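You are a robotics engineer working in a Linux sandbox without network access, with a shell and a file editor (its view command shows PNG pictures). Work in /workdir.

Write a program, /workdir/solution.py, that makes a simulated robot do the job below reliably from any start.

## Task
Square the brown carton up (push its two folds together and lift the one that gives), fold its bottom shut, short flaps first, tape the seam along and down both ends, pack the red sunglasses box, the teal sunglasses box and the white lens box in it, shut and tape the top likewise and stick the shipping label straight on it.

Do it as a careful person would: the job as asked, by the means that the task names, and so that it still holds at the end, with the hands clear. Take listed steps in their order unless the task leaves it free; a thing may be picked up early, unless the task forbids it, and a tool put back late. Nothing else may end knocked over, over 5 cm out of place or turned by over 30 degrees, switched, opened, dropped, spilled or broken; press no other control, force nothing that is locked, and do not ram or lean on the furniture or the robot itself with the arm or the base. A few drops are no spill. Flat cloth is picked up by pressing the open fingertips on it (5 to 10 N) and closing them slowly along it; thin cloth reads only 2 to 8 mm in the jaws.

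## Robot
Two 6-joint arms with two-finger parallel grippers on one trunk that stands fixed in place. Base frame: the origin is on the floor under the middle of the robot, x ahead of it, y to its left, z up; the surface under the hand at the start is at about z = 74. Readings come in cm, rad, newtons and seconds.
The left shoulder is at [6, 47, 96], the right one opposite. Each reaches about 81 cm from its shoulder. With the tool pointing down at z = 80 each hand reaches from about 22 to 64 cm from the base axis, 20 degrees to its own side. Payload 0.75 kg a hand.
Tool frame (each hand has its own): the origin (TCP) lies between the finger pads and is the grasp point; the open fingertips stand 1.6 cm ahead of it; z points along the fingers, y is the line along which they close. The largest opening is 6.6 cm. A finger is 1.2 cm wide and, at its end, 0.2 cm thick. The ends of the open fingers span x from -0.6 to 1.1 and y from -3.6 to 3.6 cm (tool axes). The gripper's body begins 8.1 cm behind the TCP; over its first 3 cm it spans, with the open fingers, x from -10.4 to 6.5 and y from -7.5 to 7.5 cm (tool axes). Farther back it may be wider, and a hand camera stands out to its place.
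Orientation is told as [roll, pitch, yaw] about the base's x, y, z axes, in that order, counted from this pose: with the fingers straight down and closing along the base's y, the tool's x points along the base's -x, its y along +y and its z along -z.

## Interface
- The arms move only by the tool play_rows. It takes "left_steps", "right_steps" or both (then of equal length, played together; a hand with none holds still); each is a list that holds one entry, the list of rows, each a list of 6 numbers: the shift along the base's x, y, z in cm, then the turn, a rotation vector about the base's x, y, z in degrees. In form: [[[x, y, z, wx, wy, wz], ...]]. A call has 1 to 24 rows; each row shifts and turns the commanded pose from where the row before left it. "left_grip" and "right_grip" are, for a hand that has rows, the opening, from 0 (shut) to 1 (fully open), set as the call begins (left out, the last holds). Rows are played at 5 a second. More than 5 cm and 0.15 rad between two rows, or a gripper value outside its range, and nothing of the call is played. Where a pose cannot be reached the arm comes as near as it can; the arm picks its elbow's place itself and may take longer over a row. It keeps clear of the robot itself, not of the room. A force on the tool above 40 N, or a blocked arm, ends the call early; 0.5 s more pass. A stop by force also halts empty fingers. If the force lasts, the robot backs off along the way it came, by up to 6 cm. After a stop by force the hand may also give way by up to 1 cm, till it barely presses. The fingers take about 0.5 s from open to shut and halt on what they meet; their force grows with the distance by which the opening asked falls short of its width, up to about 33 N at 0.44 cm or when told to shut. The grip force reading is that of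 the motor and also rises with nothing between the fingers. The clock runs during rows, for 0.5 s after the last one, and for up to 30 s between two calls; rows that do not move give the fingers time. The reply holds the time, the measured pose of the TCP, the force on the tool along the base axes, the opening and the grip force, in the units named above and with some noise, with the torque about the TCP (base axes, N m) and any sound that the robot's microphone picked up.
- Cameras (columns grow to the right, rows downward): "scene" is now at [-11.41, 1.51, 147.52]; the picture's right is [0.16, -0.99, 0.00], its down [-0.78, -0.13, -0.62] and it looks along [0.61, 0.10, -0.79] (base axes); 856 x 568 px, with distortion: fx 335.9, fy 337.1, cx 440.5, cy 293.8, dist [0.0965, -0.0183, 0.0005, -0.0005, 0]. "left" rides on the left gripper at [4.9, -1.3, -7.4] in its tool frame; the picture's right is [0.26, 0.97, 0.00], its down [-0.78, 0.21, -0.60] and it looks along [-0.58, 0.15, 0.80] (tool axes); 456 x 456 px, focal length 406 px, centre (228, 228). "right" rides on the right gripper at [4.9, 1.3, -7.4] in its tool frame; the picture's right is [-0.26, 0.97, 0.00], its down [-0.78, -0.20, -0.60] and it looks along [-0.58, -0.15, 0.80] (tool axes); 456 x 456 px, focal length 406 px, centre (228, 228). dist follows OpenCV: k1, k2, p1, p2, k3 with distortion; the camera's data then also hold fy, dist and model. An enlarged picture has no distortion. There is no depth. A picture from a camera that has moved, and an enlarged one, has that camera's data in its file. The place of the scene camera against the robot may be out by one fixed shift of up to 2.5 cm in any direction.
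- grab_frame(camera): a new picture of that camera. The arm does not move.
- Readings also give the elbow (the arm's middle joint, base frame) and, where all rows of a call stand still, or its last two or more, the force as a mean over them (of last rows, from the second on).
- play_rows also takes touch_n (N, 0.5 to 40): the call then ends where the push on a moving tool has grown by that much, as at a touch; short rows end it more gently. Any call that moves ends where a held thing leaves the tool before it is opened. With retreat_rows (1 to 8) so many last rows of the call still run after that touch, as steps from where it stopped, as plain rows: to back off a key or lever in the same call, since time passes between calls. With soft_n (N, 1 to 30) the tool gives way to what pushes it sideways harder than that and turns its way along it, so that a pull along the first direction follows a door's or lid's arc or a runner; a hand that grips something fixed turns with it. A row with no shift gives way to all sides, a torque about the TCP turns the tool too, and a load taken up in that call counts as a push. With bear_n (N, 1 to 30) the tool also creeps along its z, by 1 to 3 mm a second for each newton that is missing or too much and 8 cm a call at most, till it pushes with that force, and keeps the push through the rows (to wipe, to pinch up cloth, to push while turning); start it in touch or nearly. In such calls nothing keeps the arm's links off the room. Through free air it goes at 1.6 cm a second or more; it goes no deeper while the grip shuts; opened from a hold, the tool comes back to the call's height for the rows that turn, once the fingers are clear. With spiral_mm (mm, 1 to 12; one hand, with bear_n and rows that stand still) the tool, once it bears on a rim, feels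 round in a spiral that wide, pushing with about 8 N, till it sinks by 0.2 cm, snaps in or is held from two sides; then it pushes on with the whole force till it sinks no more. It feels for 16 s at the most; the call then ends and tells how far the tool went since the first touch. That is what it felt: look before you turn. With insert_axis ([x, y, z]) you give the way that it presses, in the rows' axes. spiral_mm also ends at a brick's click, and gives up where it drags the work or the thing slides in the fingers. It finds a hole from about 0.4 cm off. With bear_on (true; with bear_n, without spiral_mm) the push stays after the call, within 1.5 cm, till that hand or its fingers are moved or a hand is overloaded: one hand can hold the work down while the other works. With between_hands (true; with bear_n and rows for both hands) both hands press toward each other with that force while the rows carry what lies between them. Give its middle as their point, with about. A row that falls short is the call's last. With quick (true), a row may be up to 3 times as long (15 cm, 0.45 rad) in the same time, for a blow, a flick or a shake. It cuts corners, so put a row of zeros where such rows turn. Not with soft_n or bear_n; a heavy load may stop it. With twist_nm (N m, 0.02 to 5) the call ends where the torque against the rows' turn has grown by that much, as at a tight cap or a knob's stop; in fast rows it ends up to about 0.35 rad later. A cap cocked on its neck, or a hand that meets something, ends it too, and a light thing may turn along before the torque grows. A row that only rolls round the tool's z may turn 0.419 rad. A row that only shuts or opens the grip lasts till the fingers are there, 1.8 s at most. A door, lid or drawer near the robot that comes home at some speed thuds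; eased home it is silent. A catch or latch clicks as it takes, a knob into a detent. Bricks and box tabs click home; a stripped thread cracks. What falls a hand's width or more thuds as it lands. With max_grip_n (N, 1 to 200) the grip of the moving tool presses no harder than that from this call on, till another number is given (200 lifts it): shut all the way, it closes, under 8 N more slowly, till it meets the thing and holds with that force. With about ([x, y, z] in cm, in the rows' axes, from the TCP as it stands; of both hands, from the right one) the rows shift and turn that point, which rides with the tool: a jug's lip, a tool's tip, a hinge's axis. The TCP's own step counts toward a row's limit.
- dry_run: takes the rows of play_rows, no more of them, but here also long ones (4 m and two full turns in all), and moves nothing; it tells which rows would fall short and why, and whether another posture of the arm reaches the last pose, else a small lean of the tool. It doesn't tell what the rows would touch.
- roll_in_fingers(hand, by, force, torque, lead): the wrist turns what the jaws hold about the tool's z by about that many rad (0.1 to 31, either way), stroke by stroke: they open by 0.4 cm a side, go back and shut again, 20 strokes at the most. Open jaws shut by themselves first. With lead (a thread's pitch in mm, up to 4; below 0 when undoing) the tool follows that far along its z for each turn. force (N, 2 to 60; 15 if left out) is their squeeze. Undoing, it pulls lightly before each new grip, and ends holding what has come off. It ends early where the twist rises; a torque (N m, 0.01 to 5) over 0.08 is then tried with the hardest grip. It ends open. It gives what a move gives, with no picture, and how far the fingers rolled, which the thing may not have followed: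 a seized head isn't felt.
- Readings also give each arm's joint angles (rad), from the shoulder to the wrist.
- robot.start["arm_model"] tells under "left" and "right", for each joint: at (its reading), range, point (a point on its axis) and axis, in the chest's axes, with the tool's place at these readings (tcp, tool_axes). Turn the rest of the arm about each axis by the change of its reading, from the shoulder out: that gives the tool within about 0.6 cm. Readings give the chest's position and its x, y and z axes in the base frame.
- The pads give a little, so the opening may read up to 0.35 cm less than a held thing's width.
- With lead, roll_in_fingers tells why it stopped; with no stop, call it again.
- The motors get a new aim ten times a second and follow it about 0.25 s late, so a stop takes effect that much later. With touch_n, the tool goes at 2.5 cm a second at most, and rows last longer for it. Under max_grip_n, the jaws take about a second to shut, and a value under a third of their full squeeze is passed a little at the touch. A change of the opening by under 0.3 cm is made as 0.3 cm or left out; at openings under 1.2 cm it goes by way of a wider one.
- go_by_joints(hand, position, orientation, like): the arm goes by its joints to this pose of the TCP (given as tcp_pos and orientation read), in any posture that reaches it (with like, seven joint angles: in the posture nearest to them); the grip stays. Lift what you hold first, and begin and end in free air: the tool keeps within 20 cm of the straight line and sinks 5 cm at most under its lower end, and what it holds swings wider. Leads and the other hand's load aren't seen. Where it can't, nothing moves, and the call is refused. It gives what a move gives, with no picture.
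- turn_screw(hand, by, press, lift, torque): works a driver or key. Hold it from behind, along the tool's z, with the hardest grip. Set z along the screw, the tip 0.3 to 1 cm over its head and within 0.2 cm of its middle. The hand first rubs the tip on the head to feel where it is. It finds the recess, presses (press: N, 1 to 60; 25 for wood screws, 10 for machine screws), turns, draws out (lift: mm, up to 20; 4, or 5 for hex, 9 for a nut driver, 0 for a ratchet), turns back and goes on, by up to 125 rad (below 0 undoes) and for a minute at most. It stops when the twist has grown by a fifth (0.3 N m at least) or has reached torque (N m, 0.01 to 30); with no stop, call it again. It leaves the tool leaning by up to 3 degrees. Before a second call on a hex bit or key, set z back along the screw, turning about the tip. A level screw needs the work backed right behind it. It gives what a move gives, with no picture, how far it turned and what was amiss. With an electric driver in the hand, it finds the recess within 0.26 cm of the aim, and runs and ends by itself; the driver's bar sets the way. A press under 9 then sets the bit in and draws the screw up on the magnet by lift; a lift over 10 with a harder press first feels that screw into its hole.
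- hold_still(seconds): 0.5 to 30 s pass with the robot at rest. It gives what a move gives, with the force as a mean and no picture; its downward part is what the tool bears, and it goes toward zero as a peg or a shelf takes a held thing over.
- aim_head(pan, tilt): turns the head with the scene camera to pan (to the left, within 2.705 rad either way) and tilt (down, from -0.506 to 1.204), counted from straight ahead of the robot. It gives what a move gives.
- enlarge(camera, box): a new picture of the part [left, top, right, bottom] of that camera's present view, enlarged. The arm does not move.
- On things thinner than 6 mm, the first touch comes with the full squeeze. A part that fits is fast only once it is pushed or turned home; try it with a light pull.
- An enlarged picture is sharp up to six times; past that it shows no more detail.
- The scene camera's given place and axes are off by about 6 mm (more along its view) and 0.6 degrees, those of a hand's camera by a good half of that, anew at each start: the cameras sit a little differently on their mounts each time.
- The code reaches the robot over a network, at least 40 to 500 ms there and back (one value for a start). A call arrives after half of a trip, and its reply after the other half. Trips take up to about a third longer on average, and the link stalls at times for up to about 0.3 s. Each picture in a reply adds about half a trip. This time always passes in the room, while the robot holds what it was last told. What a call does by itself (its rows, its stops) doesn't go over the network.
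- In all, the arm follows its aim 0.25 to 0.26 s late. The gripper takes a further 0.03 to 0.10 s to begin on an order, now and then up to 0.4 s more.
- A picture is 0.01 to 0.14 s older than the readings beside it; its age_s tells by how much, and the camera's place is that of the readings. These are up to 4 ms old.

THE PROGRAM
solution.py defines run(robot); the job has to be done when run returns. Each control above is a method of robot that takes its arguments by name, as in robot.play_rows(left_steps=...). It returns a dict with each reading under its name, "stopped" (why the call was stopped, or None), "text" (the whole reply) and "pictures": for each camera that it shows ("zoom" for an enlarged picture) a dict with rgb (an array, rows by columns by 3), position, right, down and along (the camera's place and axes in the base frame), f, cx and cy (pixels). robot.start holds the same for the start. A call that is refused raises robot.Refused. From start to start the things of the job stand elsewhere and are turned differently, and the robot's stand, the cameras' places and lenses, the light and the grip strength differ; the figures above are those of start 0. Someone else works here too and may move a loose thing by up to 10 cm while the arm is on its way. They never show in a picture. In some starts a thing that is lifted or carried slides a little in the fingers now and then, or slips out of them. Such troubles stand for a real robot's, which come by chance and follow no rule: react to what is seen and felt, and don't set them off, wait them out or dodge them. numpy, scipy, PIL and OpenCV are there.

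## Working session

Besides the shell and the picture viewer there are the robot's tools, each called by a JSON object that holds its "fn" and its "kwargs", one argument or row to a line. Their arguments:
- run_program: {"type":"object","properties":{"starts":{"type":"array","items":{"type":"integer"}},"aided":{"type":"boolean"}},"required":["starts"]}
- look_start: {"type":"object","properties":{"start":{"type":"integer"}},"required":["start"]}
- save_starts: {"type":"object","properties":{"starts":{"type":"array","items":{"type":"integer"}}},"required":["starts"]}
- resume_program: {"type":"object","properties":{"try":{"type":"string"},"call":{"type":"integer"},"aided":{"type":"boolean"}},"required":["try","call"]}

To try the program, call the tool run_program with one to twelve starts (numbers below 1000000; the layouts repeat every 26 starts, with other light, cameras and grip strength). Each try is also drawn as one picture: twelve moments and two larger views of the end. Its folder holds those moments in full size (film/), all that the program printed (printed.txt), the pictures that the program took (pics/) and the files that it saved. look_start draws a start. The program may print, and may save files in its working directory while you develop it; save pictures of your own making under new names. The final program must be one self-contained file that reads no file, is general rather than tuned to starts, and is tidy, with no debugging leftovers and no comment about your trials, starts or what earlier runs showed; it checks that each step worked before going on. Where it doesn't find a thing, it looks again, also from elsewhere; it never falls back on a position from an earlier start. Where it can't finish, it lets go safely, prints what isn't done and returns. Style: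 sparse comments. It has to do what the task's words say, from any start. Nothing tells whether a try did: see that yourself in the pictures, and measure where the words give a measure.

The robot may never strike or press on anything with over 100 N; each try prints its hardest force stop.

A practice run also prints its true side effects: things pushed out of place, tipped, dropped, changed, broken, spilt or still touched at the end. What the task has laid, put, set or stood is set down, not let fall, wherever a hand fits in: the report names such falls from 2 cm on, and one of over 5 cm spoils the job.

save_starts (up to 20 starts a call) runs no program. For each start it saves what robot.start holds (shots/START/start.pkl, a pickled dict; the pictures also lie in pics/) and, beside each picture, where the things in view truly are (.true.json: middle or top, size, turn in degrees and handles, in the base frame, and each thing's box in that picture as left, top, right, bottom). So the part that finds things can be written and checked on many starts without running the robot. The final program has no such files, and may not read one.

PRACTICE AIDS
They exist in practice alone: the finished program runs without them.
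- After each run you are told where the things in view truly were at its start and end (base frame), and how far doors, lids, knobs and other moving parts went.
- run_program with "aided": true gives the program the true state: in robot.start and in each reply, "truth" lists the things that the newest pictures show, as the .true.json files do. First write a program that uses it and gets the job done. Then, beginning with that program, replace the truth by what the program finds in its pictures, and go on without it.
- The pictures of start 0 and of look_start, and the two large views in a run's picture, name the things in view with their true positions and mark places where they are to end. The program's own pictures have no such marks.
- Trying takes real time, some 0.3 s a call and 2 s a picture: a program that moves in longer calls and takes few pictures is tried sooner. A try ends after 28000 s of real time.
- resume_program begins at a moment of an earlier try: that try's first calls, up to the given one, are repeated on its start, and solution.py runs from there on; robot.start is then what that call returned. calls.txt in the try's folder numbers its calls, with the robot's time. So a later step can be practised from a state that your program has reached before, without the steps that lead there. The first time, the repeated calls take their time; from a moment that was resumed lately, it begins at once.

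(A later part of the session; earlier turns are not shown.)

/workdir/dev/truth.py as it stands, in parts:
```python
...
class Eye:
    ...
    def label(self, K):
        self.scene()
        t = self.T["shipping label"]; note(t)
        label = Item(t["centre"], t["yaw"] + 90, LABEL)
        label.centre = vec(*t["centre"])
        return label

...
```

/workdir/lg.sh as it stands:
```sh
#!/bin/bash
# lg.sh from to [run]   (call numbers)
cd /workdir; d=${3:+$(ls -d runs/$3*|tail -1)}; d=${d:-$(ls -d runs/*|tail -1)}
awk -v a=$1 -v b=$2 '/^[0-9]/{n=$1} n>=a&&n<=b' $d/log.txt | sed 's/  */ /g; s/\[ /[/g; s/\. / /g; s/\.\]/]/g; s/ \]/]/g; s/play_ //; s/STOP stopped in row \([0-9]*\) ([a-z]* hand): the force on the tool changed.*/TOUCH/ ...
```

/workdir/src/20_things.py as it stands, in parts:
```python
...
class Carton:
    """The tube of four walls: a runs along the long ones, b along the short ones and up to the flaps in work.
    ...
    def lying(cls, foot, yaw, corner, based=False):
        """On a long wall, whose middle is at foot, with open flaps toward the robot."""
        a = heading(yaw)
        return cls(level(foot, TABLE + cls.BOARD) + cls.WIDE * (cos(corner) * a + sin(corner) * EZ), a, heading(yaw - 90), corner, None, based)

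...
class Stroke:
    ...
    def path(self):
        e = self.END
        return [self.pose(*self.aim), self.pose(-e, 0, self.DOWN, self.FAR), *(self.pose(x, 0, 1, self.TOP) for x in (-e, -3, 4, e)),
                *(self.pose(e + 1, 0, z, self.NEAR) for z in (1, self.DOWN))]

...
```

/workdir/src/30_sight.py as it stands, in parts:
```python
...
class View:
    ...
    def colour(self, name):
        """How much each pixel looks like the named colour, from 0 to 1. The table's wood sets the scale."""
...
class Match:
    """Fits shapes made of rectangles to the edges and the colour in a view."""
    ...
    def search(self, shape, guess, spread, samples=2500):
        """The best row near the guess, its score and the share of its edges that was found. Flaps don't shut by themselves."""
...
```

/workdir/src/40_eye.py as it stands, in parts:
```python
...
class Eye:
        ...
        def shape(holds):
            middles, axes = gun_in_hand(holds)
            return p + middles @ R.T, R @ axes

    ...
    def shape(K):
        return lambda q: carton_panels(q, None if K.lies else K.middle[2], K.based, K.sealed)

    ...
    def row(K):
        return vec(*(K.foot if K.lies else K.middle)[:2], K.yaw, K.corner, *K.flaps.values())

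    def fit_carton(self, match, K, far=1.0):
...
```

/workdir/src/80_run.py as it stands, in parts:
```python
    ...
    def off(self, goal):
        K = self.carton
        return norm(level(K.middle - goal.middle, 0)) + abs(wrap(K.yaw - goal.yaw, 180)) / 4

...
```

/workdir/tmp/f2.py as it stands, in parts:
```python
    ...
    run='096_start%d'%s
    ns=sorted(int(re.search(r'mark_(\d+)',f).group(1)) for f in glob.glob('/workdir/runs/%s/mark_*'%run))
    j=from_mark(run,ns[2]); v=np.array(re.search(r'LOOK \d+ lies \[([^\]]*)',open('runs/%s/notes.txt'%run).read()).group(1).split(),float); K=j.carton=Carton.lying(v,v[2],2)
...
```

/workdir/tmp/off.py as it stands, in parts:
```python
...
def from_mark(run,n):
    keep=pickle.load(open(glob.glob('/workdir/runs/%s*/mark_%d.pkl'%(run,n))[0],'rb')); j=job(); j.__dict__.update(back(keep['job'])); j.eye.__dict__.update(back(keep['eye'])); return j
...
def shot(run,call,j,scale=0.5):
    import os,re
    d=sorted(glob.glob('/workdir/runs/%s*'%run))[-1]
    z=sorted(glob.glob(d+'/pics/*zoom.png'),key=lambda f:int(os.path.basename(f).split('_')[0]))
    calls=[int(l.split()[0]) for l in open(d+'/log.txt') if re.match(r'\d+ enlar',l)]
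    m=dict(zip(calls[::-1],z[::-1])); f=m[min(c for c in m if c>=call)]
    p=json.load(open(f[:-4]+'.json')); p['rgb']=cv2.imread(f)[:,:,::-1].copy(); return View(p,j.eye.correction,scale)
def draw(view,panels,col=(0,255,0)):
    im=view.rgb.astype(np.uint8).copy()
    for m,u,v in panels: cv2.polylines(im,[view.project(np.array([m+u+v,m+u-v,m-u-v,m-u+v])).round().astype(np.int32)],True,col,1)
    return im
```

View /workdir/runs/098_start7/film.png

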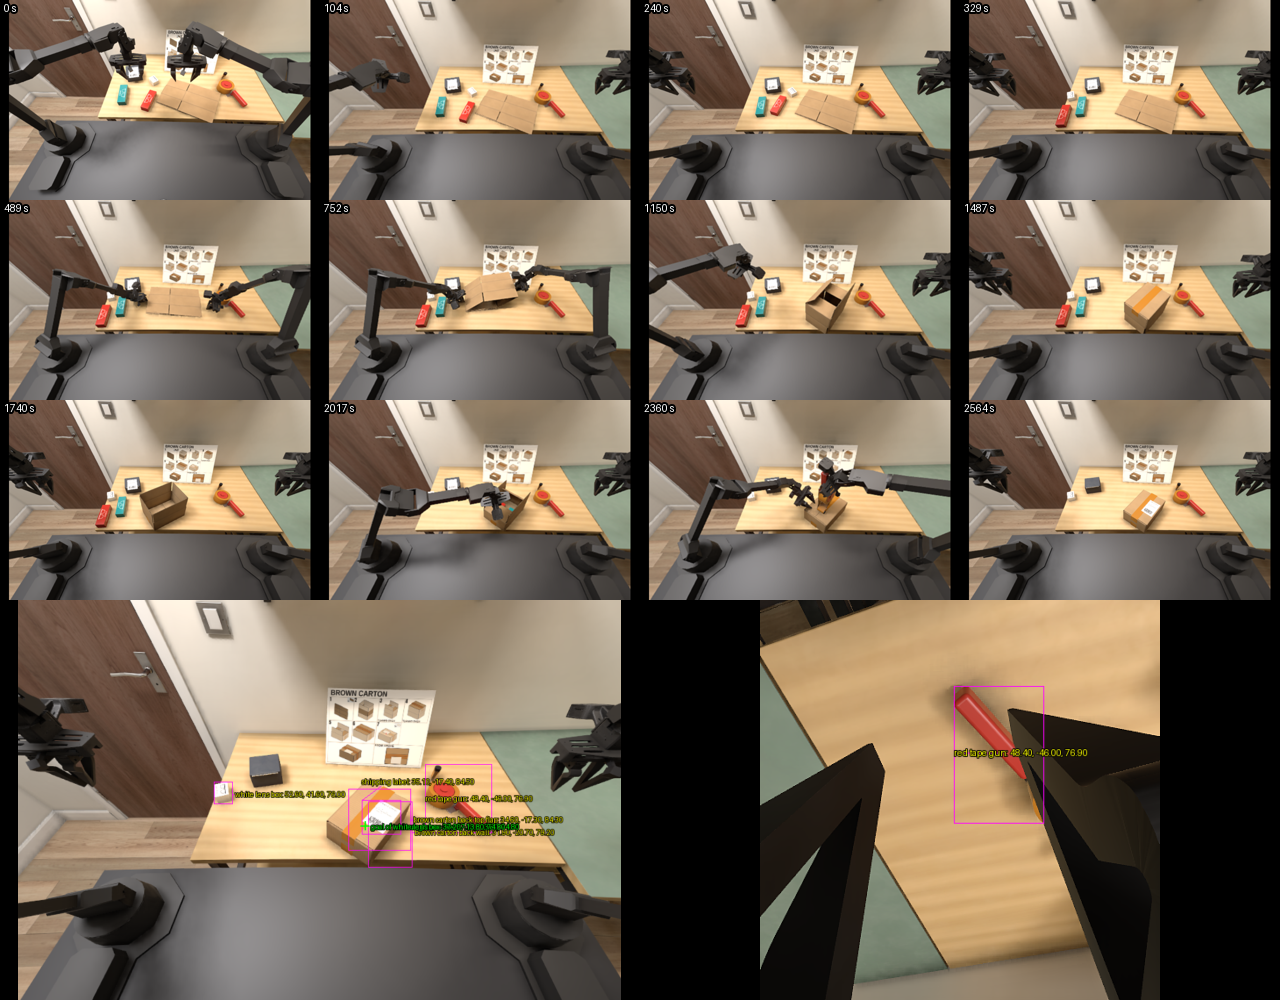

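```bash
cd /workdir && for s in 0 1 2 3 5 6 7; do echo "== $s"; awk '/MARK stand/{on=1} /MARK shut/{on=0} on' runs/098_start$s/notes.txt | grep -E "MARK|LOOK|push|lift|plan|pinch|TROUBLE|show" | sed 's/| truth.*//; s/LOOK [0-9]* lies//; s/  */ /g; s/\[ /[/; s/ 0\. 0\. 0\. 0\. *\]//; s/push/P/; s/lift \([-0-9.]*\) [0-9.]* \([-0-9.]*\).*/L \1 \2/; s/MARK stand \([0-9]*\).*/\n@\1/; s/plan left [0-9.]* /pl/; s/plan right [0-9.]* \(([0-9]*, [-0-9]*, [-0-9]*\).*/pr\1)/; s/show before pinch/bp/; s/show opened/op/' | tr '\n' ' ' | sed 's/  */ /g; s/ @/\n@/g' | cut -c1-420 | head -8; echo; done
```

```text
== 0

@200 [43.4 8.6 -78.3 2. pl(0, 32, 90, -0.14, 0.13) P 0.46 2.37 L 1.33 -1.03 op 222 pr(28, 60, -1) bp 236 pinch [0.3]
@250 LOOK 256 z88 [39.7 -4.5 -61.4 32.1 -0.5 0.9 1. -2.2] 

== 1

@239 [40.3 -8.2 -74.9 2. pl(-20, 32, 75, -0.09, 0.13) P -0.01 2.44 P -0.0 2.4 P -0.01 2.35 P 0.49 2.43 L 1.16 -1.18 op 270 pr(28, 60, 1) bp 283 pinch [0.0] TROUBLE 285 the fingers have missed a flap
@295 [41.7 -8.8 -72.5 2. pl(-20, 32, 75, -0.09, 0.13) P -0.07 2.68 P -0.04 2.6 P 0.16 2.54 P 0.32 2.49 L 0.09 -2.39 P 0.54 2.29 L 0.17 -2.17 P 0.27 2.28 L 0.15 -2.2 P 0.35 2.27 L 0.19 -2.14 P 0.38 2.27 L 0.23 -2.09 P 0.33 2.28 L 0.23 -2.1 P 0.15 2.37 L 0.26 -2.21 op 356
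@360 [41. -8. -73.5 14.7 pl(-20, 32, 75, -0.09, 0.13) P 0.02 2.08 L 0.01 -2.1 op 385 pr(36, 45, -1) bp 399 pinch [0.35]
@413 LOOK 419 z88 [39.6 -1.8 -74.8 35.1 -1.4 3.7 -0. -6.9] 

== 2

@184 [52.6 -10.3 -97.7 2. pl(40, 39, 285, -0.07, 0.15) P 0.37 1.58 L 1.15 -0.48 P 0.41 1.83 L 0.9 -0.88 op 209 pr(12, 60, 1) bp 221 pinch [1.04]
@235 LOOK 241 z88 [34.4 -7.9 -72.6 42.1 -2.2 4.2 1.4 -12.9] 

== 3

@254 [41.8 -11.2 -79.6 2. pl(0, 32, 90, -0.14, 0.13) P -0.03 1.97 P 0.01 1.89 P -0.02 1.89 P 0.28 1.92 L 0.79 -1.1 op 286 pr(28, 60, 1) bp 299 pinch [0.0] TROUBLE 301 the fingers have missed a flap
@311 [43.8 -11.5 -66.9 2. pl(-20, 32, 75, -0.09, 0.13) P -0.02 2.5 P -0.0 2.39 P 0.16 2.28 P 0.23 2.14 L 0.23 -1.86 P 0.52 2.04 L 0.2 -1.81 P 0.3 2.1 L 0.15 -1.9 P 0.35 2.1 L 0.02 -2.05 P 0.26 2.12 L 0.06 -2.06 P 0.31 2.12 P 0.68 1.96 P 0.42 2.06 L 0.05 -1.97 P 0.02 2.2 P 0.33 2.07 L -0.0 -2.04 P 0.37 2.1 L 0.03 -2.02
@385 [43.1 -10. -66.3 15.8 pl(-20, 32, 75, -0.09, 0.13) P 0.02 2.12 L 0.07 -2.09 op 407
@411 [43.2 -8.8 -67.4 15.5 pl(-20, 32, 75, -0.09, 0.13) P -0.02 1.93 L 0.11 -1.91 op 437 pr(28, 45, -1) bp 450 pinch [0.36]
@464 LOOK 469 z88 [39. -5.3 -63.2 39. -0.6 -1.4 0.9 -4.4] 

== 5

@176 [50.1 -6.3 -94.6 2. pl(20, 32, 270, -0.08, 0.13) P 0.17 1.64 P 0.37 1.49 L 0.93 -0.45 P 0.45 1.26 L 0.36 -0.9 op 204 pr(12, 60, 1) bp 216 pinch [0.0] TROUBLE 218 the fingers have missed a flap
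@228 [53.6 -6.7 -81.4 24. pl(0, 32, 90, -0.14, 0.13) pr(28, 60, -1) bp 255 pinch [0.36] TROUBLE 261 stopped in row 6 (left hand): the arm was blocked; the commanded pose is now the measured one
@269 [48.4 -0.3 -84.7 17.3 pl(-20, 32, 75, -0.09, 0.13) P 0.5 1.4 L 0.11 -1.46 op 292 pr(20, 60, 1) bp 304 pinch [0.0] TROUBLE 306 the fingers have missed a flap 

== 6

@217 [39.5 -0. -76.8 2. pl(-20, 32, 75, -0.09, 0.13) P -0.03 2.17 P -0.02 2.14 P -0.02 2.18 P 0.16 2.25 P 0.47 2.19 L 1.17 -1.08 op 251 pr(28, 60, 1) TROUBLE 260 a pose is out of reach
@271 [38.3 -1.6 -77.9 26.9 pl(-20, 32, 75, -0.09, 0.13) pr(28, 60, 1) bp 297 pinch [0.0] TROUBLE 299 the fingers have missed a flap
@309 [39.9 -1.1 -76.7 12.3 pl(-20, 32, 75, -0.09, 0.13) P -0.05 2.55 L 0.18 -2.4 op 331
@336 [40.4 -0.8 -74.8 2. pl(-20, 32, 75, -0.09, 0.13) P -0.02 1.57 P -0.04 1.55 P 0.01 1.59 P 0.13 1.63 P 0.49 1.59 L 0.07 -1.6 P 0.25 1.67 P 0.55 1.68 L 0.02 -1.76 P 0.27 1.69 L -0.01 -1.76 P 0.28 1.69 L -0.03 -1.82 P 0.31 1.77 L -0.0 -1.87 P 0.34 1.8 L 0.0 -1.89 P 0.28 1.87 L -0.11 -2.09 P 0.4 1.91 L -0.09 -2.11 P 0.29 2.0 L -0.13 -2.26
@417 [42.2 1.7 -66.9 2. pl(-20, 32, 75, -0.09, 0.13) P -0.0 1.67 P -0.03 1.73 P -0.01 1.73 P 0.17 1.68 P 0.41 1.63 L 0.17 -1.57 P 0.37 1.7 L 0.19 -1.64 P 0.31 1.62 L 0.21 -1.57 P 0.39 1.64 L 0.2 -1.6 P 0.31 1.66 L 0.22 -1.58 P 0.29 1.67 P 0.42 1.61 L 0.24 -1.52 P 0.24 1.63 L 0.24 -1.55 P 0.5 1.62 L 0.24 -1.53 P 0.22 1.69 L 0.29 -1.56 op 496
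@501 [42.1 3.4 -63. 2. pl(-20, 32, 75, -0.09, 0.13) P -0.02 1.86 P -0.01 1.87 P -0.02 1.88 P 0.13 1.82 P 0.36 1.75 L 0.36 -1.54 op 538 pr(20, 45, 1) bp 551 pinch [0.39]
@565 LOOK 569 z88 [39.4 -3.7 -59.8 40.5 -3.2 2.5 0.4 -1.1] 

== 7

@199 [50. -1.4 -101.9 2. pl(40, 46, 315, -0.18, 0.13) P -0.02 1.19 P 0.41 1.2 L 0.49 -0.69 P 0.79 0.14 P 0.45 0.84 P 0.42 0.76 P 0.5 0.64 P 0.48 0.65 P 0.46 0.64 P -0.05 0.77 P 0.58 0.24 P 0.5 0.28 P 0.51 0.36 P 0.39 0.54 P 0.61 0.28
@270 [52.3 0.5 -87.4 2. pl(20, 32, 105, -0.06, 0.13) P 0.23 2.18 L 0.94 -1.22 op 292
@296 [52. 0.8 -85.9 15.1 pl(0, 32, 90, -0.14, 0.13) P 0.54 1.57 L 0.24 -1.72 op 321
@325 [52.8 2.4 -84.1 14.2 pl(20, 32, 105, -0.06, 0.13) P 0.56 1.92 L 0.3 -1.95 op 350 pr(20, 30, -1) TROUBLE 360 stopped in row 5 (right hand): the force on the tool passed its limit at 40 N (the readings are from after the stop); the commanded pose is now the measured one
@371 [53.7 0.7 -85.7 14. pl(20, 32, 105, -0.06, 0.13) P 0.48 1.74 L 0.17 -1.93 op 393 pr(36, 60, -1) bp 406 pinch [0.27]
@420 LOOK 426 z88 [41.6 -3.3 -75.4 32.1 4.6 0.7 0.5 -12.3] 
```

```bash
cd /workdir && cat > tmp/v2.py <<'E'
exec(open('/workdir/tmp/off.py').read())
ims=[]
for run,n,call in (('098_start1',239,273),('098_start1',295,296),('098_start5',176,207),('098_start5',269,295),('098_start6',271,272),('098_start3',254,289)):
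    j=from_mark(run,n); K=j.carton; v=shot(run,call,j); K=Carton.lying(K.foot,K.yaw,24)
    m=Match(v,K.middle,'brown',0.08,ndimage.binary_dilation(v.colour('black')>0.5,iterations=3))
    sc,sh,S=j.eye.fit_carton(m,K); out=[]
    for c in (2,6,10,14,18,24,30):
        r=Eye.row(S); r[3]=c
        q,s,h=m.search(Eye.shape(K),r,(2,2,4,0,0,0,0,0),500); out.append('%d:%.0f/%.2f'%(c,s,h))
    print(run,call,round(sc),round(sh,2),Eye.row(S)[:4],' '.join(out))
    im=draw(v,Eye.shape(S)(Eye.row(S)[None])[0][0]); h,w=im.shape[:2]; ims.append(cv2.resize(im[h//8:-h//8,w//8:-w//8],(520,345)))
cv2.imwrite('/workdir/tmp/m.png',np.vstack([np.hstack(ims[:3]),np.hstack(ims[3:])])[:,:,::-1])
E
python3 tmp/v2.py
```

```text
098_start1 273 141 0.6 [ 39.1  -7.1 -75.5  24.7] 2:80/0.27 6:52/0.21 10:64/0.24 14:93/0.39 18:116/0.49 24:139/0.60 30:107/0.41
098_start1 296 146 0.5 [ 42.6  -9.6 -71.6   2. ] 2:122/0.42 6:132/0.60 10:121/0.53 14:107/0.42 18:92/0.34 24:58/0.24 30:59/0.23
098_start5 207 121 0.57 [ 51.6  -5.  -85.9  38.7] 2:56/0.22 6:51/0.27 10:42/0.19 14:46/0.22 18:41/0.21 24:58/0.23 30:92/0.42
098_start5 295 121 0.52 [ 48.8   0.9 -86.4  24. ] 2:77/0.23 6:78/0.29 10:68/0.25 14:91/0.36 18:120/0.52 24:118/0.51 30:88/0.31
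098_start6 272 115 0.49 [ 38.5  -1.6 -77.   23.1] 2:84/0.24 6:49/0.17 10:59/0.20 14:73/0.27 18:87/0.33 24:116/0.50 30:104/0.41
098_start3 289 139 0.54 [ 41.4 -10.1 -79.1  23.1] 2:95/0.32 6:72/0.30 10:86/0.35 14:103/0.41 18:125/0.53 24:138/0.59 30:103/0.39
```

View /workdir/tmp/m.png

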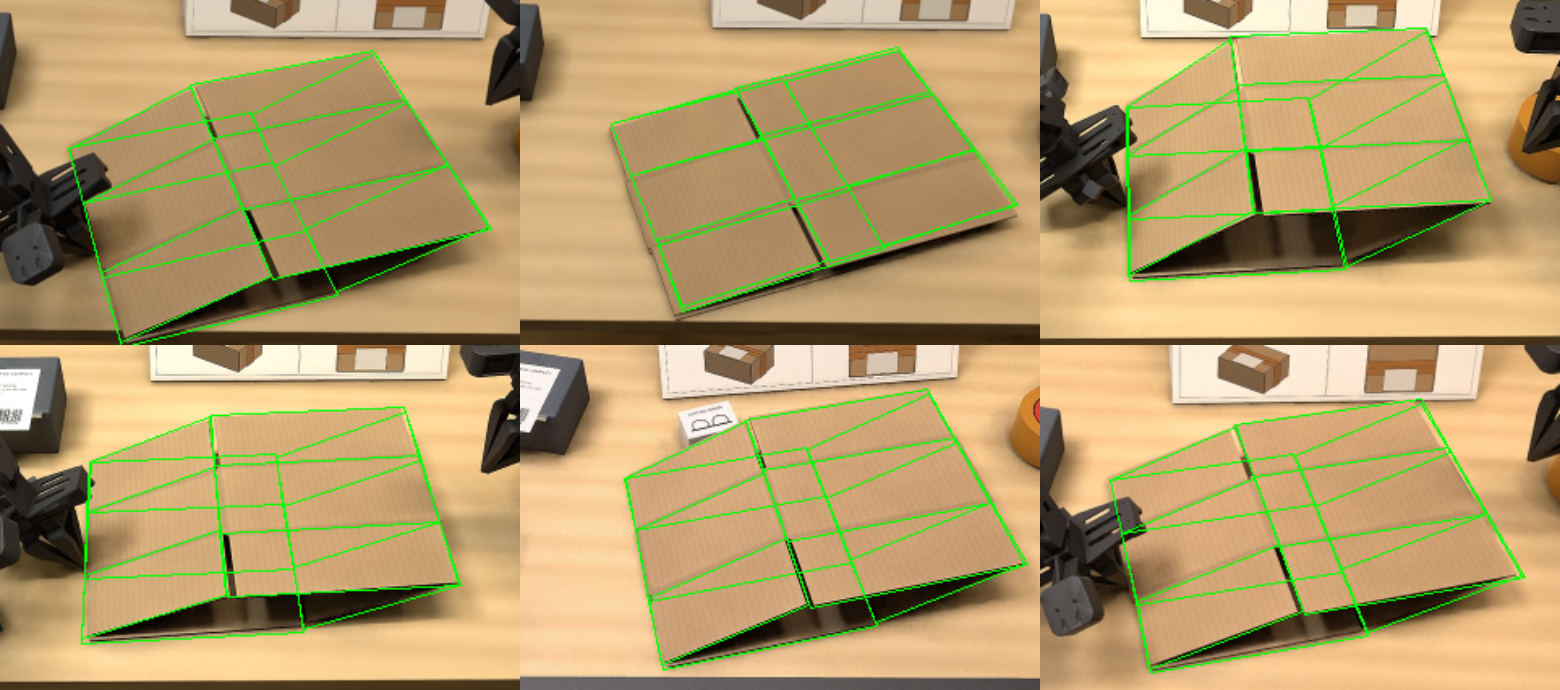

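```bash
cd /workdir && cat > tmp/pp.py <<'E'
"""pp.py cols width run:call ... (crop factor in env C)"""
import sys,glob,os,re,cv2,numpy as np
cols,W=int(sys.argv[1]),int(sys.argv[2]); C=float(os.environ.get('C',1)); ims=[]
for a in sys.argv[3:]:
    run,call=a.split(':'); run=run if '_' in run else run[:3]+'_start'+run[4:]
    d=sorted(glob.glob('/workdir/runs/%s'%run))[-1]
    hand=call[0] in 'lr' and {'l':'left','r':'right'}[call[0]]; call=int(call.lstrip('lr'))
    z=sorted(glob.glob(d+'/pics/*%s.png'%(hand or 'zoom')),key=lambda f:int(os.path.basename(f).split('_')[0]))
    calls=[int(l.split()[0]) for l in open(d+'/log.txt') if re.match(r"\d+ grab_ \{'camera': '%s"%hand if hand else r'\d+ enlar',l)]
    m=dict(zip(calls[::-1],z[::-1])); c=min((c for c in m if c>=call),default=max(m)); im=cv2.imread(m[c]); h,w=im.shape[:2]
    im=im[int(h*(1-C)/2):int(h*(1+C)/2),int(w*(1-C)/2):int(w*(1+C)/2)]; H=W*2//3; s=min(W/im.shape[1],H/im.shape[0]); im=cv2.resize(im,None,fx=s,fy=s,interpolation=cv2.INTER_AREA)
    o=np.zeros((H,W,3),np.uint8); o[:im.shape[0],:im.shape[1]]=im[:H,:W]; cv2.putText(o,'%s:%d'%(run[2:3]+run[9:],c),(3,14),0,0.5,(0,255,255)); ims.append(o)
ims+=[0*ims[0]]*(-len(ims)%cols); cv2.imwrite('/workdir/tmp/m.png',np.vstack([np.hstack(ims[i:i+cols]) for i in range(0,len(ims),cols)]))
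E
python3 tmp/pp.py 3 480 098.1:283 098.3:299 098.5:216 098.6:297 098.0:236 098.1:399; W=110 ./lg.sh 276 286 098_start1 | grep -v enlar;  W=110 ./lg.sh 212 218 098_start5 | grep -v enlar
```

```text
276 R d[-17.6 18.5 3.3] tip[29 -19 92] F[3 0 -2] g6.6 
277 R d[-2.1 -0.8 -5.1] tip[27 -19.7 87.6] F[-0 -0 2] g6.6 
278 go_by {hand: right} R d[0 0 0] tip[27 -19.7 87] F[2 1 2] g6.6 
280 R d[-0.1 0 -6.9] tip[26.5 -19.9 79.9] F[-1 -1 1] g6.6 
281 R d[0.2 0.1 0.2] tip[26.6 -19.8 79.9] F[-1 -1 1] g6.6 
282 R d[4.5 1.2 -0] tip[30.4 -18.6 79.3] F[-2 -0 -2] g6.6 
284 {right_grip: 0.0, max_grip_n: 200} R d[0.7 0.2 2.7] tip[31.8 -18.4 81.9] F[2 -0 -3] g0.0 
285 R d[0 0 0] tip[31.8 -18.4 81.9] F[1 0 -3] g0.0 
286 {left_grip: 0.45} L d[0 -0 0] tip[34.4 3.5 74.9] F[-1 -4 5] g2.9 
213 R d[0.1 -0.1 -7.1] tip[38.4 -14.5 84.4] F[-2 -1 3] g6.6 
214 R d[0.5 0.3 0.3] tip[38.7 -14.3 84.3] F[-2 -1 0] g6.6 
215 R d[4.5 0.3 0.1] tip[43.3 -13.9 84.8] F[-4 -2 2] g6.6 
217 {right_grip: 0.0, max_grip_n: 200} R d[0.1 0 1.2] tip[43.3 -13.9 84.3] F[-0 -1 -2] g0.0 
218 R d[0 0 0] tip[43.3 -13.9 84.4] F[0 -0 -2] g0.0 
```

View /workdir/tmp/m.png

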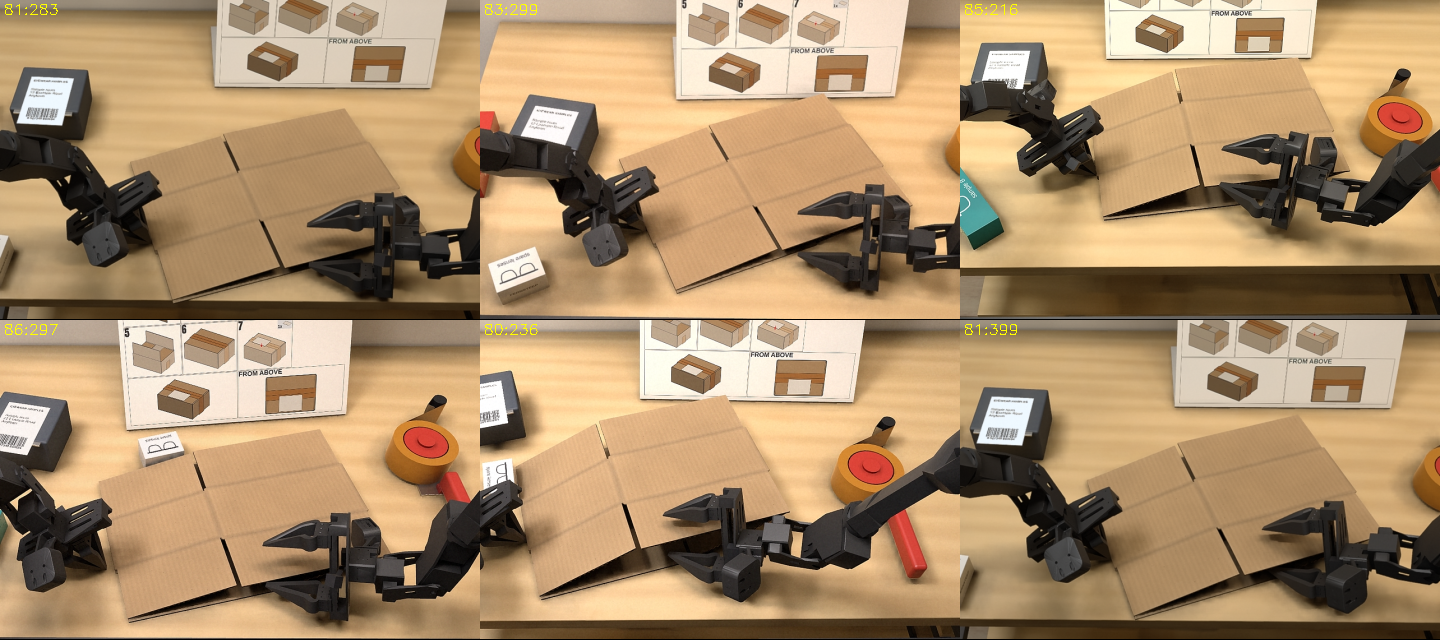

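```bash
cd /workdir && W=130 ./lg.sh 256 262 098_start5 | grep -v enlar; echo; W=130 ./lg.sh 355 361 098_start7 | grep -v enlar; echo; W=330 ./lg.sh 257 260 098_start6 | grep -v enlar; echo; W=150 ./lg.sh 139 153 098_start6 | grep -v enlar;  awk '/MARK prepare 132/{on=1} /MARK stand/{on=0} on' runs/098_start6/notes.txt | grep -E "pair|LOOK" | cut -c1-90
```

```text
256 {right_grip: 0.0, max_grip_n: 200} R d[0.4 1.8 2.8] tip[47 -17.8 81.6] F[-2 -2 -1] g0.4 
257 R d[0 0 0] tip[47 -17.8 81.7] F[-2 -3 -1] g0.4 
258 R d[-3.1 13.5 9.7] tip[44.8 -4.4 92.4] F[-1 -3 2] g0.3 
259 hold_ {seconds: 3} L d[0 0 0] tip[48 6.7 73.6] F[-0 4 1] g0.0 R d[0 0 0] tip[44.8 -4.3 92.5] F[-1 -3 2] g0.3 
260 L d[-1.2 8 10] tip[46.4 14.4 81.6] F[5 1 -7] g0.0 R d[-0.1 0 5.1] tip[44.6 -4.2 96.8] F[-0 -4 2] g0.2 
261 L d[5.8 15.8 32.1] tip[47.7 15.6 85.2] F[1 1 -2] g0.0 STOP stopped in row 6 (left hand): the arm was blocked
262 {left_grip: 0.45} L d[0 -0 0] tip[48.1 16.4 84.8] F[1 5 -4] g2.9 

355 {right_grip: 1.0} R d[0 -0 0] tip[53.2 -28.3 86.9] F[3 -0 -2] g6.6 
356 R d[-4.2 10.4 3.2] tip[51.4 -18.8 91.8] F[2 2 -1] g6.6 
357 R d[-8.7 7.4 -6.5] tip[42.3 -10.4 86.7] F[0 1 1] g6.6 
358 go_by {hand: right} R d[0 0 0] tip[41.9 -10.3 86] F[1 1 1] g6.6 
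360 R d[0.1 -0 -7] tip[41.6 -10.7 78.6] F[-0 -0 3] g6.6 STOP stopped in row 5 (right hand): the force on the tool passed its limit
361 {left_grip: 0.45} L d[0 -0 0] tip[49 14.5 74.8] F[-0 -4 6] g2.9 

257 R d[-19.5 18.7 -0.3] tip[25.6 -10.7 88.2] F[2 2 -4] g6.5 
258 go_by {hand: right} R d[0 0 0] tip[25.3 -10.5 88.5] F[1 -1 2] g6.5 
260 R d[-0 -0 -7] tip[25 -10.7 86.8] F[0 -1 2] g6.5 
 TEXT right hand out of reach, approached as far as the arm can: row 2 (row 2: the arm would meet the robots body; short by 0.7 cm and 0.0 rad)[array([38., 33., 0., 114., -116., -31., -7]), array([50., 21., 0., 150., 155., 68., -61])]

140 grab_ {camera: scene} 
144 {left_grip: 0.91} L d[0 0 -0] tip[27.4 51.7 105.9] F[2 1 2] g6.0 
145 L d[7.8 -50.7 -24.6] tip[35 1.4 81] F[-2 5 0] g6.0 
146 {right_grip: 0.91} R d[0 -0 -0] tip[27.1 -52.2 107.2] F[-1 1 -2] g6.0 
147 R d[6.2 26.7 -24.5] tip[33.4 -25.7 83] F[-0 -0 2] g6.0 
149 L d[0 0.1 -5.5] tip[35 1.2 75.9] F[1 -2 1] g6.0 R d[-0 -0 -5.5] tip[33.5 -25.7 77.5] F[1 0 1] g6.0 
150 {touch_n: 7} L d[0 0 -4.6] tip[35 1.1 74.9] F[2 -3 7] g6.0 TOUCH
151 {touch_n: 12} L d[0 0 -4.6] tip[35.2 0.8 74.9] F[0 1 3] g6.0 TOUCH
152 {touch_n: 7} R d[-0 -0 -4.6] tip[33.8 -25.5 75.3] F[-2 -0 3] g6.0 TOUCH
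153 {touch_n: 12} R d[-0 -0 -3.6] tip[34 -25.4 75.3] F[1 2 5] g6.0 TOUCH
   LOOK 135 lies [ 34.4  -7.1 -93.7   2.    0.    0.    0.    0. ] | truth None None {}
   pair 1.78 [(0, 0, 0, 0), (0, 0, 0, 0)]
   LOOK 161 lies [ 38.3  -2.4 -78.5   2.    0.    0.    0.    0. ] | truth None None {}
   pair 2.0 [(0, 0, 0, 0), (0, 0, 0, 0)]
   LOOK 185 lies [ 38.6  -1.1 -77.1   2.    0.    0.    0.    0. ] | truth None None {}
   pair 2.0 [(0, 0, 0, 0), (0, 0, 0, 0)]
   LOOK 209 lies [ 39.5  -0.  -76.7   2.    0.    0.    0.    0. ] | truth None None {}
```

```bash
cd /workdir && W=150 ./lg.sh 154 156 098_start6 | grep -v enlar; W=150 ./lg.sh 176 180 098_start6 | grep -v enlar; for s in 0 1 2 3 5 7; do awk '/MARK stand/{exit} 1' runs/098_start$s/notes.txt | grep -E "pair|LOOK" | sed 's/| truth.*//; s/LOOK [0-9]* lies//; s/  */ /g; s/ 2\. 0\. 0\. 0\. 0\. *\]//; s/pair.*/DRAG/' | uniq | tr -d '\n' | tail -c 200; echo; done; echo; grep -B6 -E "TROUBLE.*where it was" runs/098_start[1368]/notes.txt | grep -E "park|reach|gap|moved|TROUBLE" | sed 's/runs.098_start//; s/.notes.txt. *//; s/  */ /g' | cut -c1-110
```

```text
154 L d[1 6.7 -0.6] tip[36 6.6 74.9] F[3 -7 5] g6.0 R d[12.9 8.7 -0.8] tip[46.7 -16.4 75.3] F[-8 -3 10] g5.9 
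155 L d[0.1 1.1 0] tip[36.1 7.7 74.9] F[2 -7 6] g6.0 R d[-0.5 -0.4 0] tip[46.7 -16.3 75.3] F[1 3 14] g5.9 
156 L d[-0 -0.1 7] tip[35.9 8.7 80] F[0 1 -2] g6.0 R d[0 0 7] tip[45.6 -17.5 79.3] F[-1 0 -2] g6.0 
MARK prepare
176 {touch_n: 7} R d[-0 -0 -4.6] tip[42.4 -20.4 75.3] F[0 0 2] g6.0 TOUCH
177 {touch_n: 12} R d[-0 -0 -4.8] tip[42.5 -20.4 75.3] F[1 -0 0] g6.0 TOUCH
178 L d[-0.7 3.3 -0.6] tip[36.2 8.3 74.9] F[3 -6 7] g6.0 R d[4 4.7 -0.7] tip[46.6 -16 75.3] F[-6 -4 6] g6.0 
179 L d[-0 0.6 0] tip[36.2 8.9 74.9] F[2 -8 6] g6.0 R d[-0.4 0.1 0] tip[46.6 -15.8 75.3] F[0 -2 8] g6.0 
180 L d[-0 -0.1 7] tip[35.8 10 79.9] F[-0 -0 -2] g6.0 R d[0 0 7] tip[45.7 -16 79.7] F[0 -1 -2] g6.0 
MARK prepare
 [ 41.6 -1.5 -73.7  [ 41.5 -1.5 -74.1  [ 41.8 -1.6 -74.1  DRAG [ 41.7 6.4 -76.3  DRAG [ 43.4 8.6 -78.5 
 [ 35.2 -12.9 -76.7  [ 35.2 -12.9 -76.8  [ 35.3 -12.8 -76.7  [ 35.2 -12.8 -76.8  [ 35.2 -12.8 -76.6  DRAG [ 40.1 -8.8 -74.5 
 [ 52.8 -19.2 -100.5  [ 52.7 -19.1 -100.4  [ 52.7 -18.7 -101.  DRAG [ 52.8 -10.2 -97.2 
 [ 36.6 -19.7 -96.3  [ 36.7 -19.7 -96.4  [ 36.6 -19.8 -96.7  [ 36.7 -19.7 -96.8  DRAG [ 36.6 -19.7 -96.6  DRAG [ 38.7 -13.4 -75.9  DRAG [ 42. -11.1 -79.6 
 [ 50.7 -5.8 -90.  [ 50.9 -6.5 -89.9  [ 50.7 -5.8 -89.9  DRAG [ 50.1 -6.3 -95.2 
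 [ 46.3 -9.8 -114.4  [ 46.4 -9.8 -114.3  [ 46.4 -9.8 -114.4  [ 46.4 -9.6 -114.7  DRAG [ 50.1 -1.5 -102.9 

1park red left [ 0. 0. -1.] [55.5 36.25 76.1 ] 0
1reach [ 0.23 -0.3 2.58]
1TROUBLE 129 the red box isn't where it was
3park red left [ 0.17 -0. -0.98] [51. 31. 76.1] 0
3reach [-0.16 0.03 0.29]
3moved? red [ 6.17 -1.33 1.16] 18 -13
3TROUBLE 124 the red box isn't where it was
6park white left [ 0.34 -0. -0.94] [49.25 41.5 76. ] 270
6reach [ 0.06 -0.32 0.47]
6moved? white [-1.95 -7.12 -2.73] 21 -4
6TROUBLE 128 the white box isn't where it was
8park red left [-0.1 -0.37 -0.93] [33.75 27. 76.1 ] 180
8reach [ 0.02 -0.21 3.33]
8TROUBLE 96 the red box isn't where it was
8park red left [-0.1 -0.37 -0.93] [33.75 27. 76.1 ] 180
8reach [ 0.01 -0.19 2.85]
8TROUBLE 118 the red box isn't where it was
8park red left [-0.1 -0.37 -0.93] [33.75 27. 76.1 ] 180
8reach [ 0.37 -0.43 4.34]
8TROUBLE 140 the red box isn't where it was
```

```bash
cd /workdir && ls runs/098_start8/film; W=120 ./lg.sh 88 97 098_start8 | grep -v enlar; python3 - <<'E'
exec(open('/workdir/tmp/off.py').read())
import re
ns=sorted(int(re.search(r'mark_(\d+)',f).group(1)) for f in glob.glob('/workdir/runs/098_start8/mark_*')); print(ns)
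j=from_mark('098_start8',ns[-1]); print({k:(v.centre[:2],round(v.yaw),v.size) for k,v in j.items.items()}, j.label.centre)
E
grep -m3 "box red" runs/098_start8/notes.txt; grep calibrated runs/098_start8/notes.txt | cut -c1-200
```

```text
00_0s.png
01_16s.png
02_46s.png
03_68s.png
04_92s.png
05_126s.png
06_165s.png
07_201s.png
08_221s.png
09_247s.png
10_284s.png
11_308s.png
90 {left_grip: 1.0} L d[0 0 -0] tip[27.9 51.2 107.2] F[1 0 0] g6.6 
91 L d[25.3 -35.7 -23.5] tip[53.2 15.9 83.2] F[-4 3 0] g6.6 
92 L d[0 0 -1.5] tip[53.5 15.7 82.1] F[-2 0 1] g6.6 
93 L d[0.2 -0.3 -0.4] tip[53.5 15.6 81.4] F[-4 4 -0] g6.6 
94 {touch_n: 9} L d[0 0.1 -5.3] tip[53.8 15.2 79.6] F[-1 1 -0] g6.6 TOUCH
95 {touch_n: 14} L d[0 0.1 -4.6] tip[53.8 15.2 79.5] F[-2 1 -1] g6.6 TOUCH
96 L d[-0.1 -0.1 8] tip[53.5 15.2 85.7] F[-2 1 -2] g6.6 
97 {left_grip: 1.0} L d[0 -0 0] tip[53.5 15.2 85.8] F[-0 0 -2] g6.6 
[0, 78, 101, 123]
{'gun': (array([ 46.4, -63. ]), 19, array([30.7, 12.5,  5.8])), 'feeder': (array([63.8, 13.8]), -2, array([14.4, 12. ,  7.6])), 'red': (array([53.4, 15.9]), 95, array([16. ,  5.4,  4.2])), 'teal': (array([34.8,  7.2]), -69, array([16. ,  5.4,  4.2])), 'white': (array([50.4,  1.7]), 4, array([7., 5., 4.]))} [62.4 13.9 81.5]
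   box red [(90, 0.95), (73, 0.82)]
   box red [(88, 0.95), (74, 0.83)]
   box red [(86, 0.94), (72, 0.83)]
   calibrated [-0.16  0.42  1.83  0.27 -0.03  0.07 -0.7   0.14  0.24  3.44  1.77  0.12  1.2  -0.64  0.2   0.01 -0.39 -0.04] 27 0.06 [-0.04 -0.09]
```

```bash
cd /workdir && for s in 0 2 7; do grep -h "inside {" runs/098_start$s/notes.txt | tr -d "' \n"; echo; done; for s in 0 1 2; do grep -n "grab_ {'camera': 'left" runs/098_start$s/log.txt | cut -d: -f2 | cut -d' ' -f1 | tr '\n' ' '; echo; done; for s in 0 2 7; do awk '/MARK stick/{on=1} on' runs/098_start$s/notes.txt | grep -E "MARK|sheet|plan|TROUBLE|show" | sed 's/  */ /g; s/\([0-9]\.[0-9][0-9]\)[0-9]*/\1/g' | cut -c1-60 | head -9 | tr '\n' ';'; echo; done; python3 tmp/pp.py 4 390 098.1:l809 098.1:l839 098.6:l1129 098.6:l1177
```

```text
inside{red:44.75,teal:0.0,white:16.0}inside{red:39.5,teal:30.0,white:42.5}
inside{red:43.25,teal:0.0,white:18.5}inside{red:42.5,teal:23.75,white:46.75}
inside{red:41.25,teal:0.0,white:13.75}inside{red:37.75,teal:20.75,white:43.5}
604 653 924 926 928 930 942 944 946 948 
815 845 
638 689 
 MARK stick 895 t=1960; sheet [61.9 30.43 16.01] 37.09 0.93; plan left 1.74 (0, 1, 25); TROUBLE 909 stopped in row 8 (left hand): the held thing le; MARK stick 915 t=1997; sheet [71.78 55.31 32.62] -5.95 0.24; plan left 2.0 ; plan left 2.0 ; plan left 2.0 ;
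 MARK stick 943 t=2083; sheet [64.42 10.55 16.7 ] 36.64 0.92; plan left 0.76 (0, 1, 25); TROUBLE 957 stopped in row 9 (left hand): the held thing le; MARK stick 962 t=2120; sheet [62.04 10.14 13.01] 37.12 0.93; plan left 1.3 (0, 1, 25); TROUBLE 975 stopped in row 6 (left hand): the held thing le; MARK stick 982 t=2151;
 MARK stick 1125 t=2460; sheet [60.73 25.47 12.57] 37.43 0.94; plan left 1.63 (0, 1, 18); plan right 2.0 ; show pressed 1151; show left 1154; MARK stick 1156 t=2519; sheet [ 35.37 -17.24 -39.06] 40.56 0.89; plan right 2.0 ;
```

View /workdir/tmp/m.png

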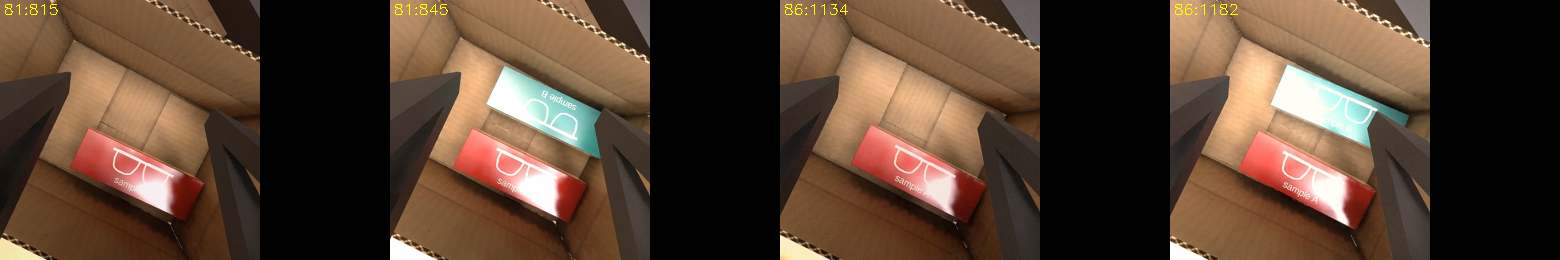

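```bash
cd /workdir && W=130 ./lg.sh 903 910 098_start0 | grep -v enlar | cut -c1-120; W=120 ./lg.sh 952 957 098_start2 | grep -v enlar;  W=120 ./lg.sh 1133 1140 098_start7 | grep -v enlar
```

```text
903 {left_grip: 0.53} L d[0 0 -0] tip[27.1 52.4 106] F[1 1 1] g3.5 
904 L d[24.1 -25.4 -17.8] tip[52.6 27.4 89.3] F[0 -0 2] g3.5 
905 L d[0.9 0.3 -8.1] tip[53 27.7 80.8] F[-2 2 2] g3.5 
906 L d[0.5 -0.2 0.6] tip[53.5 27.7 81] F[-1 2 1] g3.5 
907 L d[3.9 1.1 0] tip[57.4 28.6 81.4] F[-3 1 2] g3.5 
908 {left_grip: 0.0, max_grip_n: 200} L d[0 0 -0] tip[57.4 28.6 81.4] F[-8 3 7] g0.3 
909 L d[-8.1 -1.9 9.4] tip[53.9 27.9 82] F[0 0 0] g0.0 STOP stopped in row 8 (left hand): the held thing left the tool
910 {left_grip: 0.45} L d[0 0 -0] tip[53.9 27.9 82] F[0 -0 -0] g3.0 
952 L d[26.5 -43 -18.7] tip[54.8 9.1 87.7] F[-3 3 1] g3.5 
953 L d[1 0.4 -7.9] tip[55.6 9.4 79.9] F[-3 3 2] g3.5 
954 L d[0.4 -0.6 0.8] tip[56.1 8.7 80.6] F[-3 4 2] g3.5 
955 L d[3.9 1.1 0] tip[59.8 9.8 80.6] F[-3 4 2] g3.5 
956 {left_grip: 0.0, max_grip_n: 200} L d[0 -0 -0] tip[59.9 9.7 80.7] F[-10 5 6] g0.2 
957 L d[-8.1 -1.8 9.1] tip[56 9.7 80.2] F[-2 1 1] g0.0 STOP stopped in row 9 (left hand): the held thing left the tool
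1133 {left_grip: 0.53} L d[0 0 -0] tip[26.5 52.2 105.8] F[-0 -0 -1] g3.5 
1134 L d[23.3 -29.1 -17.6] tip[51.3 23.7 89.7] F[-0 1 2] g3.5 
1135 L d[1 0.1 -8] tip[51.9 23.8 81.3] F[-2 1 3] g3.5 
1136 L d[0.4 -0.4 0.5] tip[52.3 23.6 81.5] F[-1 1 1] g3.5 
1137 L d[3.9 0.9 -0] tip[56.2 24.3 81.9] F[-2 2 2] g3.5 
1138 {left_grip: 0.0, max_grip_n: 200} L d[0 0 -0] tip[56.3 24.3 82.1] F[-11 4 8] g0.2 
1139 L d[-8.2 -1.3 9.5] tip[48.5 22.8 90] F[3 -2 -2] g0.0 
1140 L d[-14.3 -37.3 6.3] tip[33.7 -15.4 96.6] F[-1 5 0] g0.0 
```

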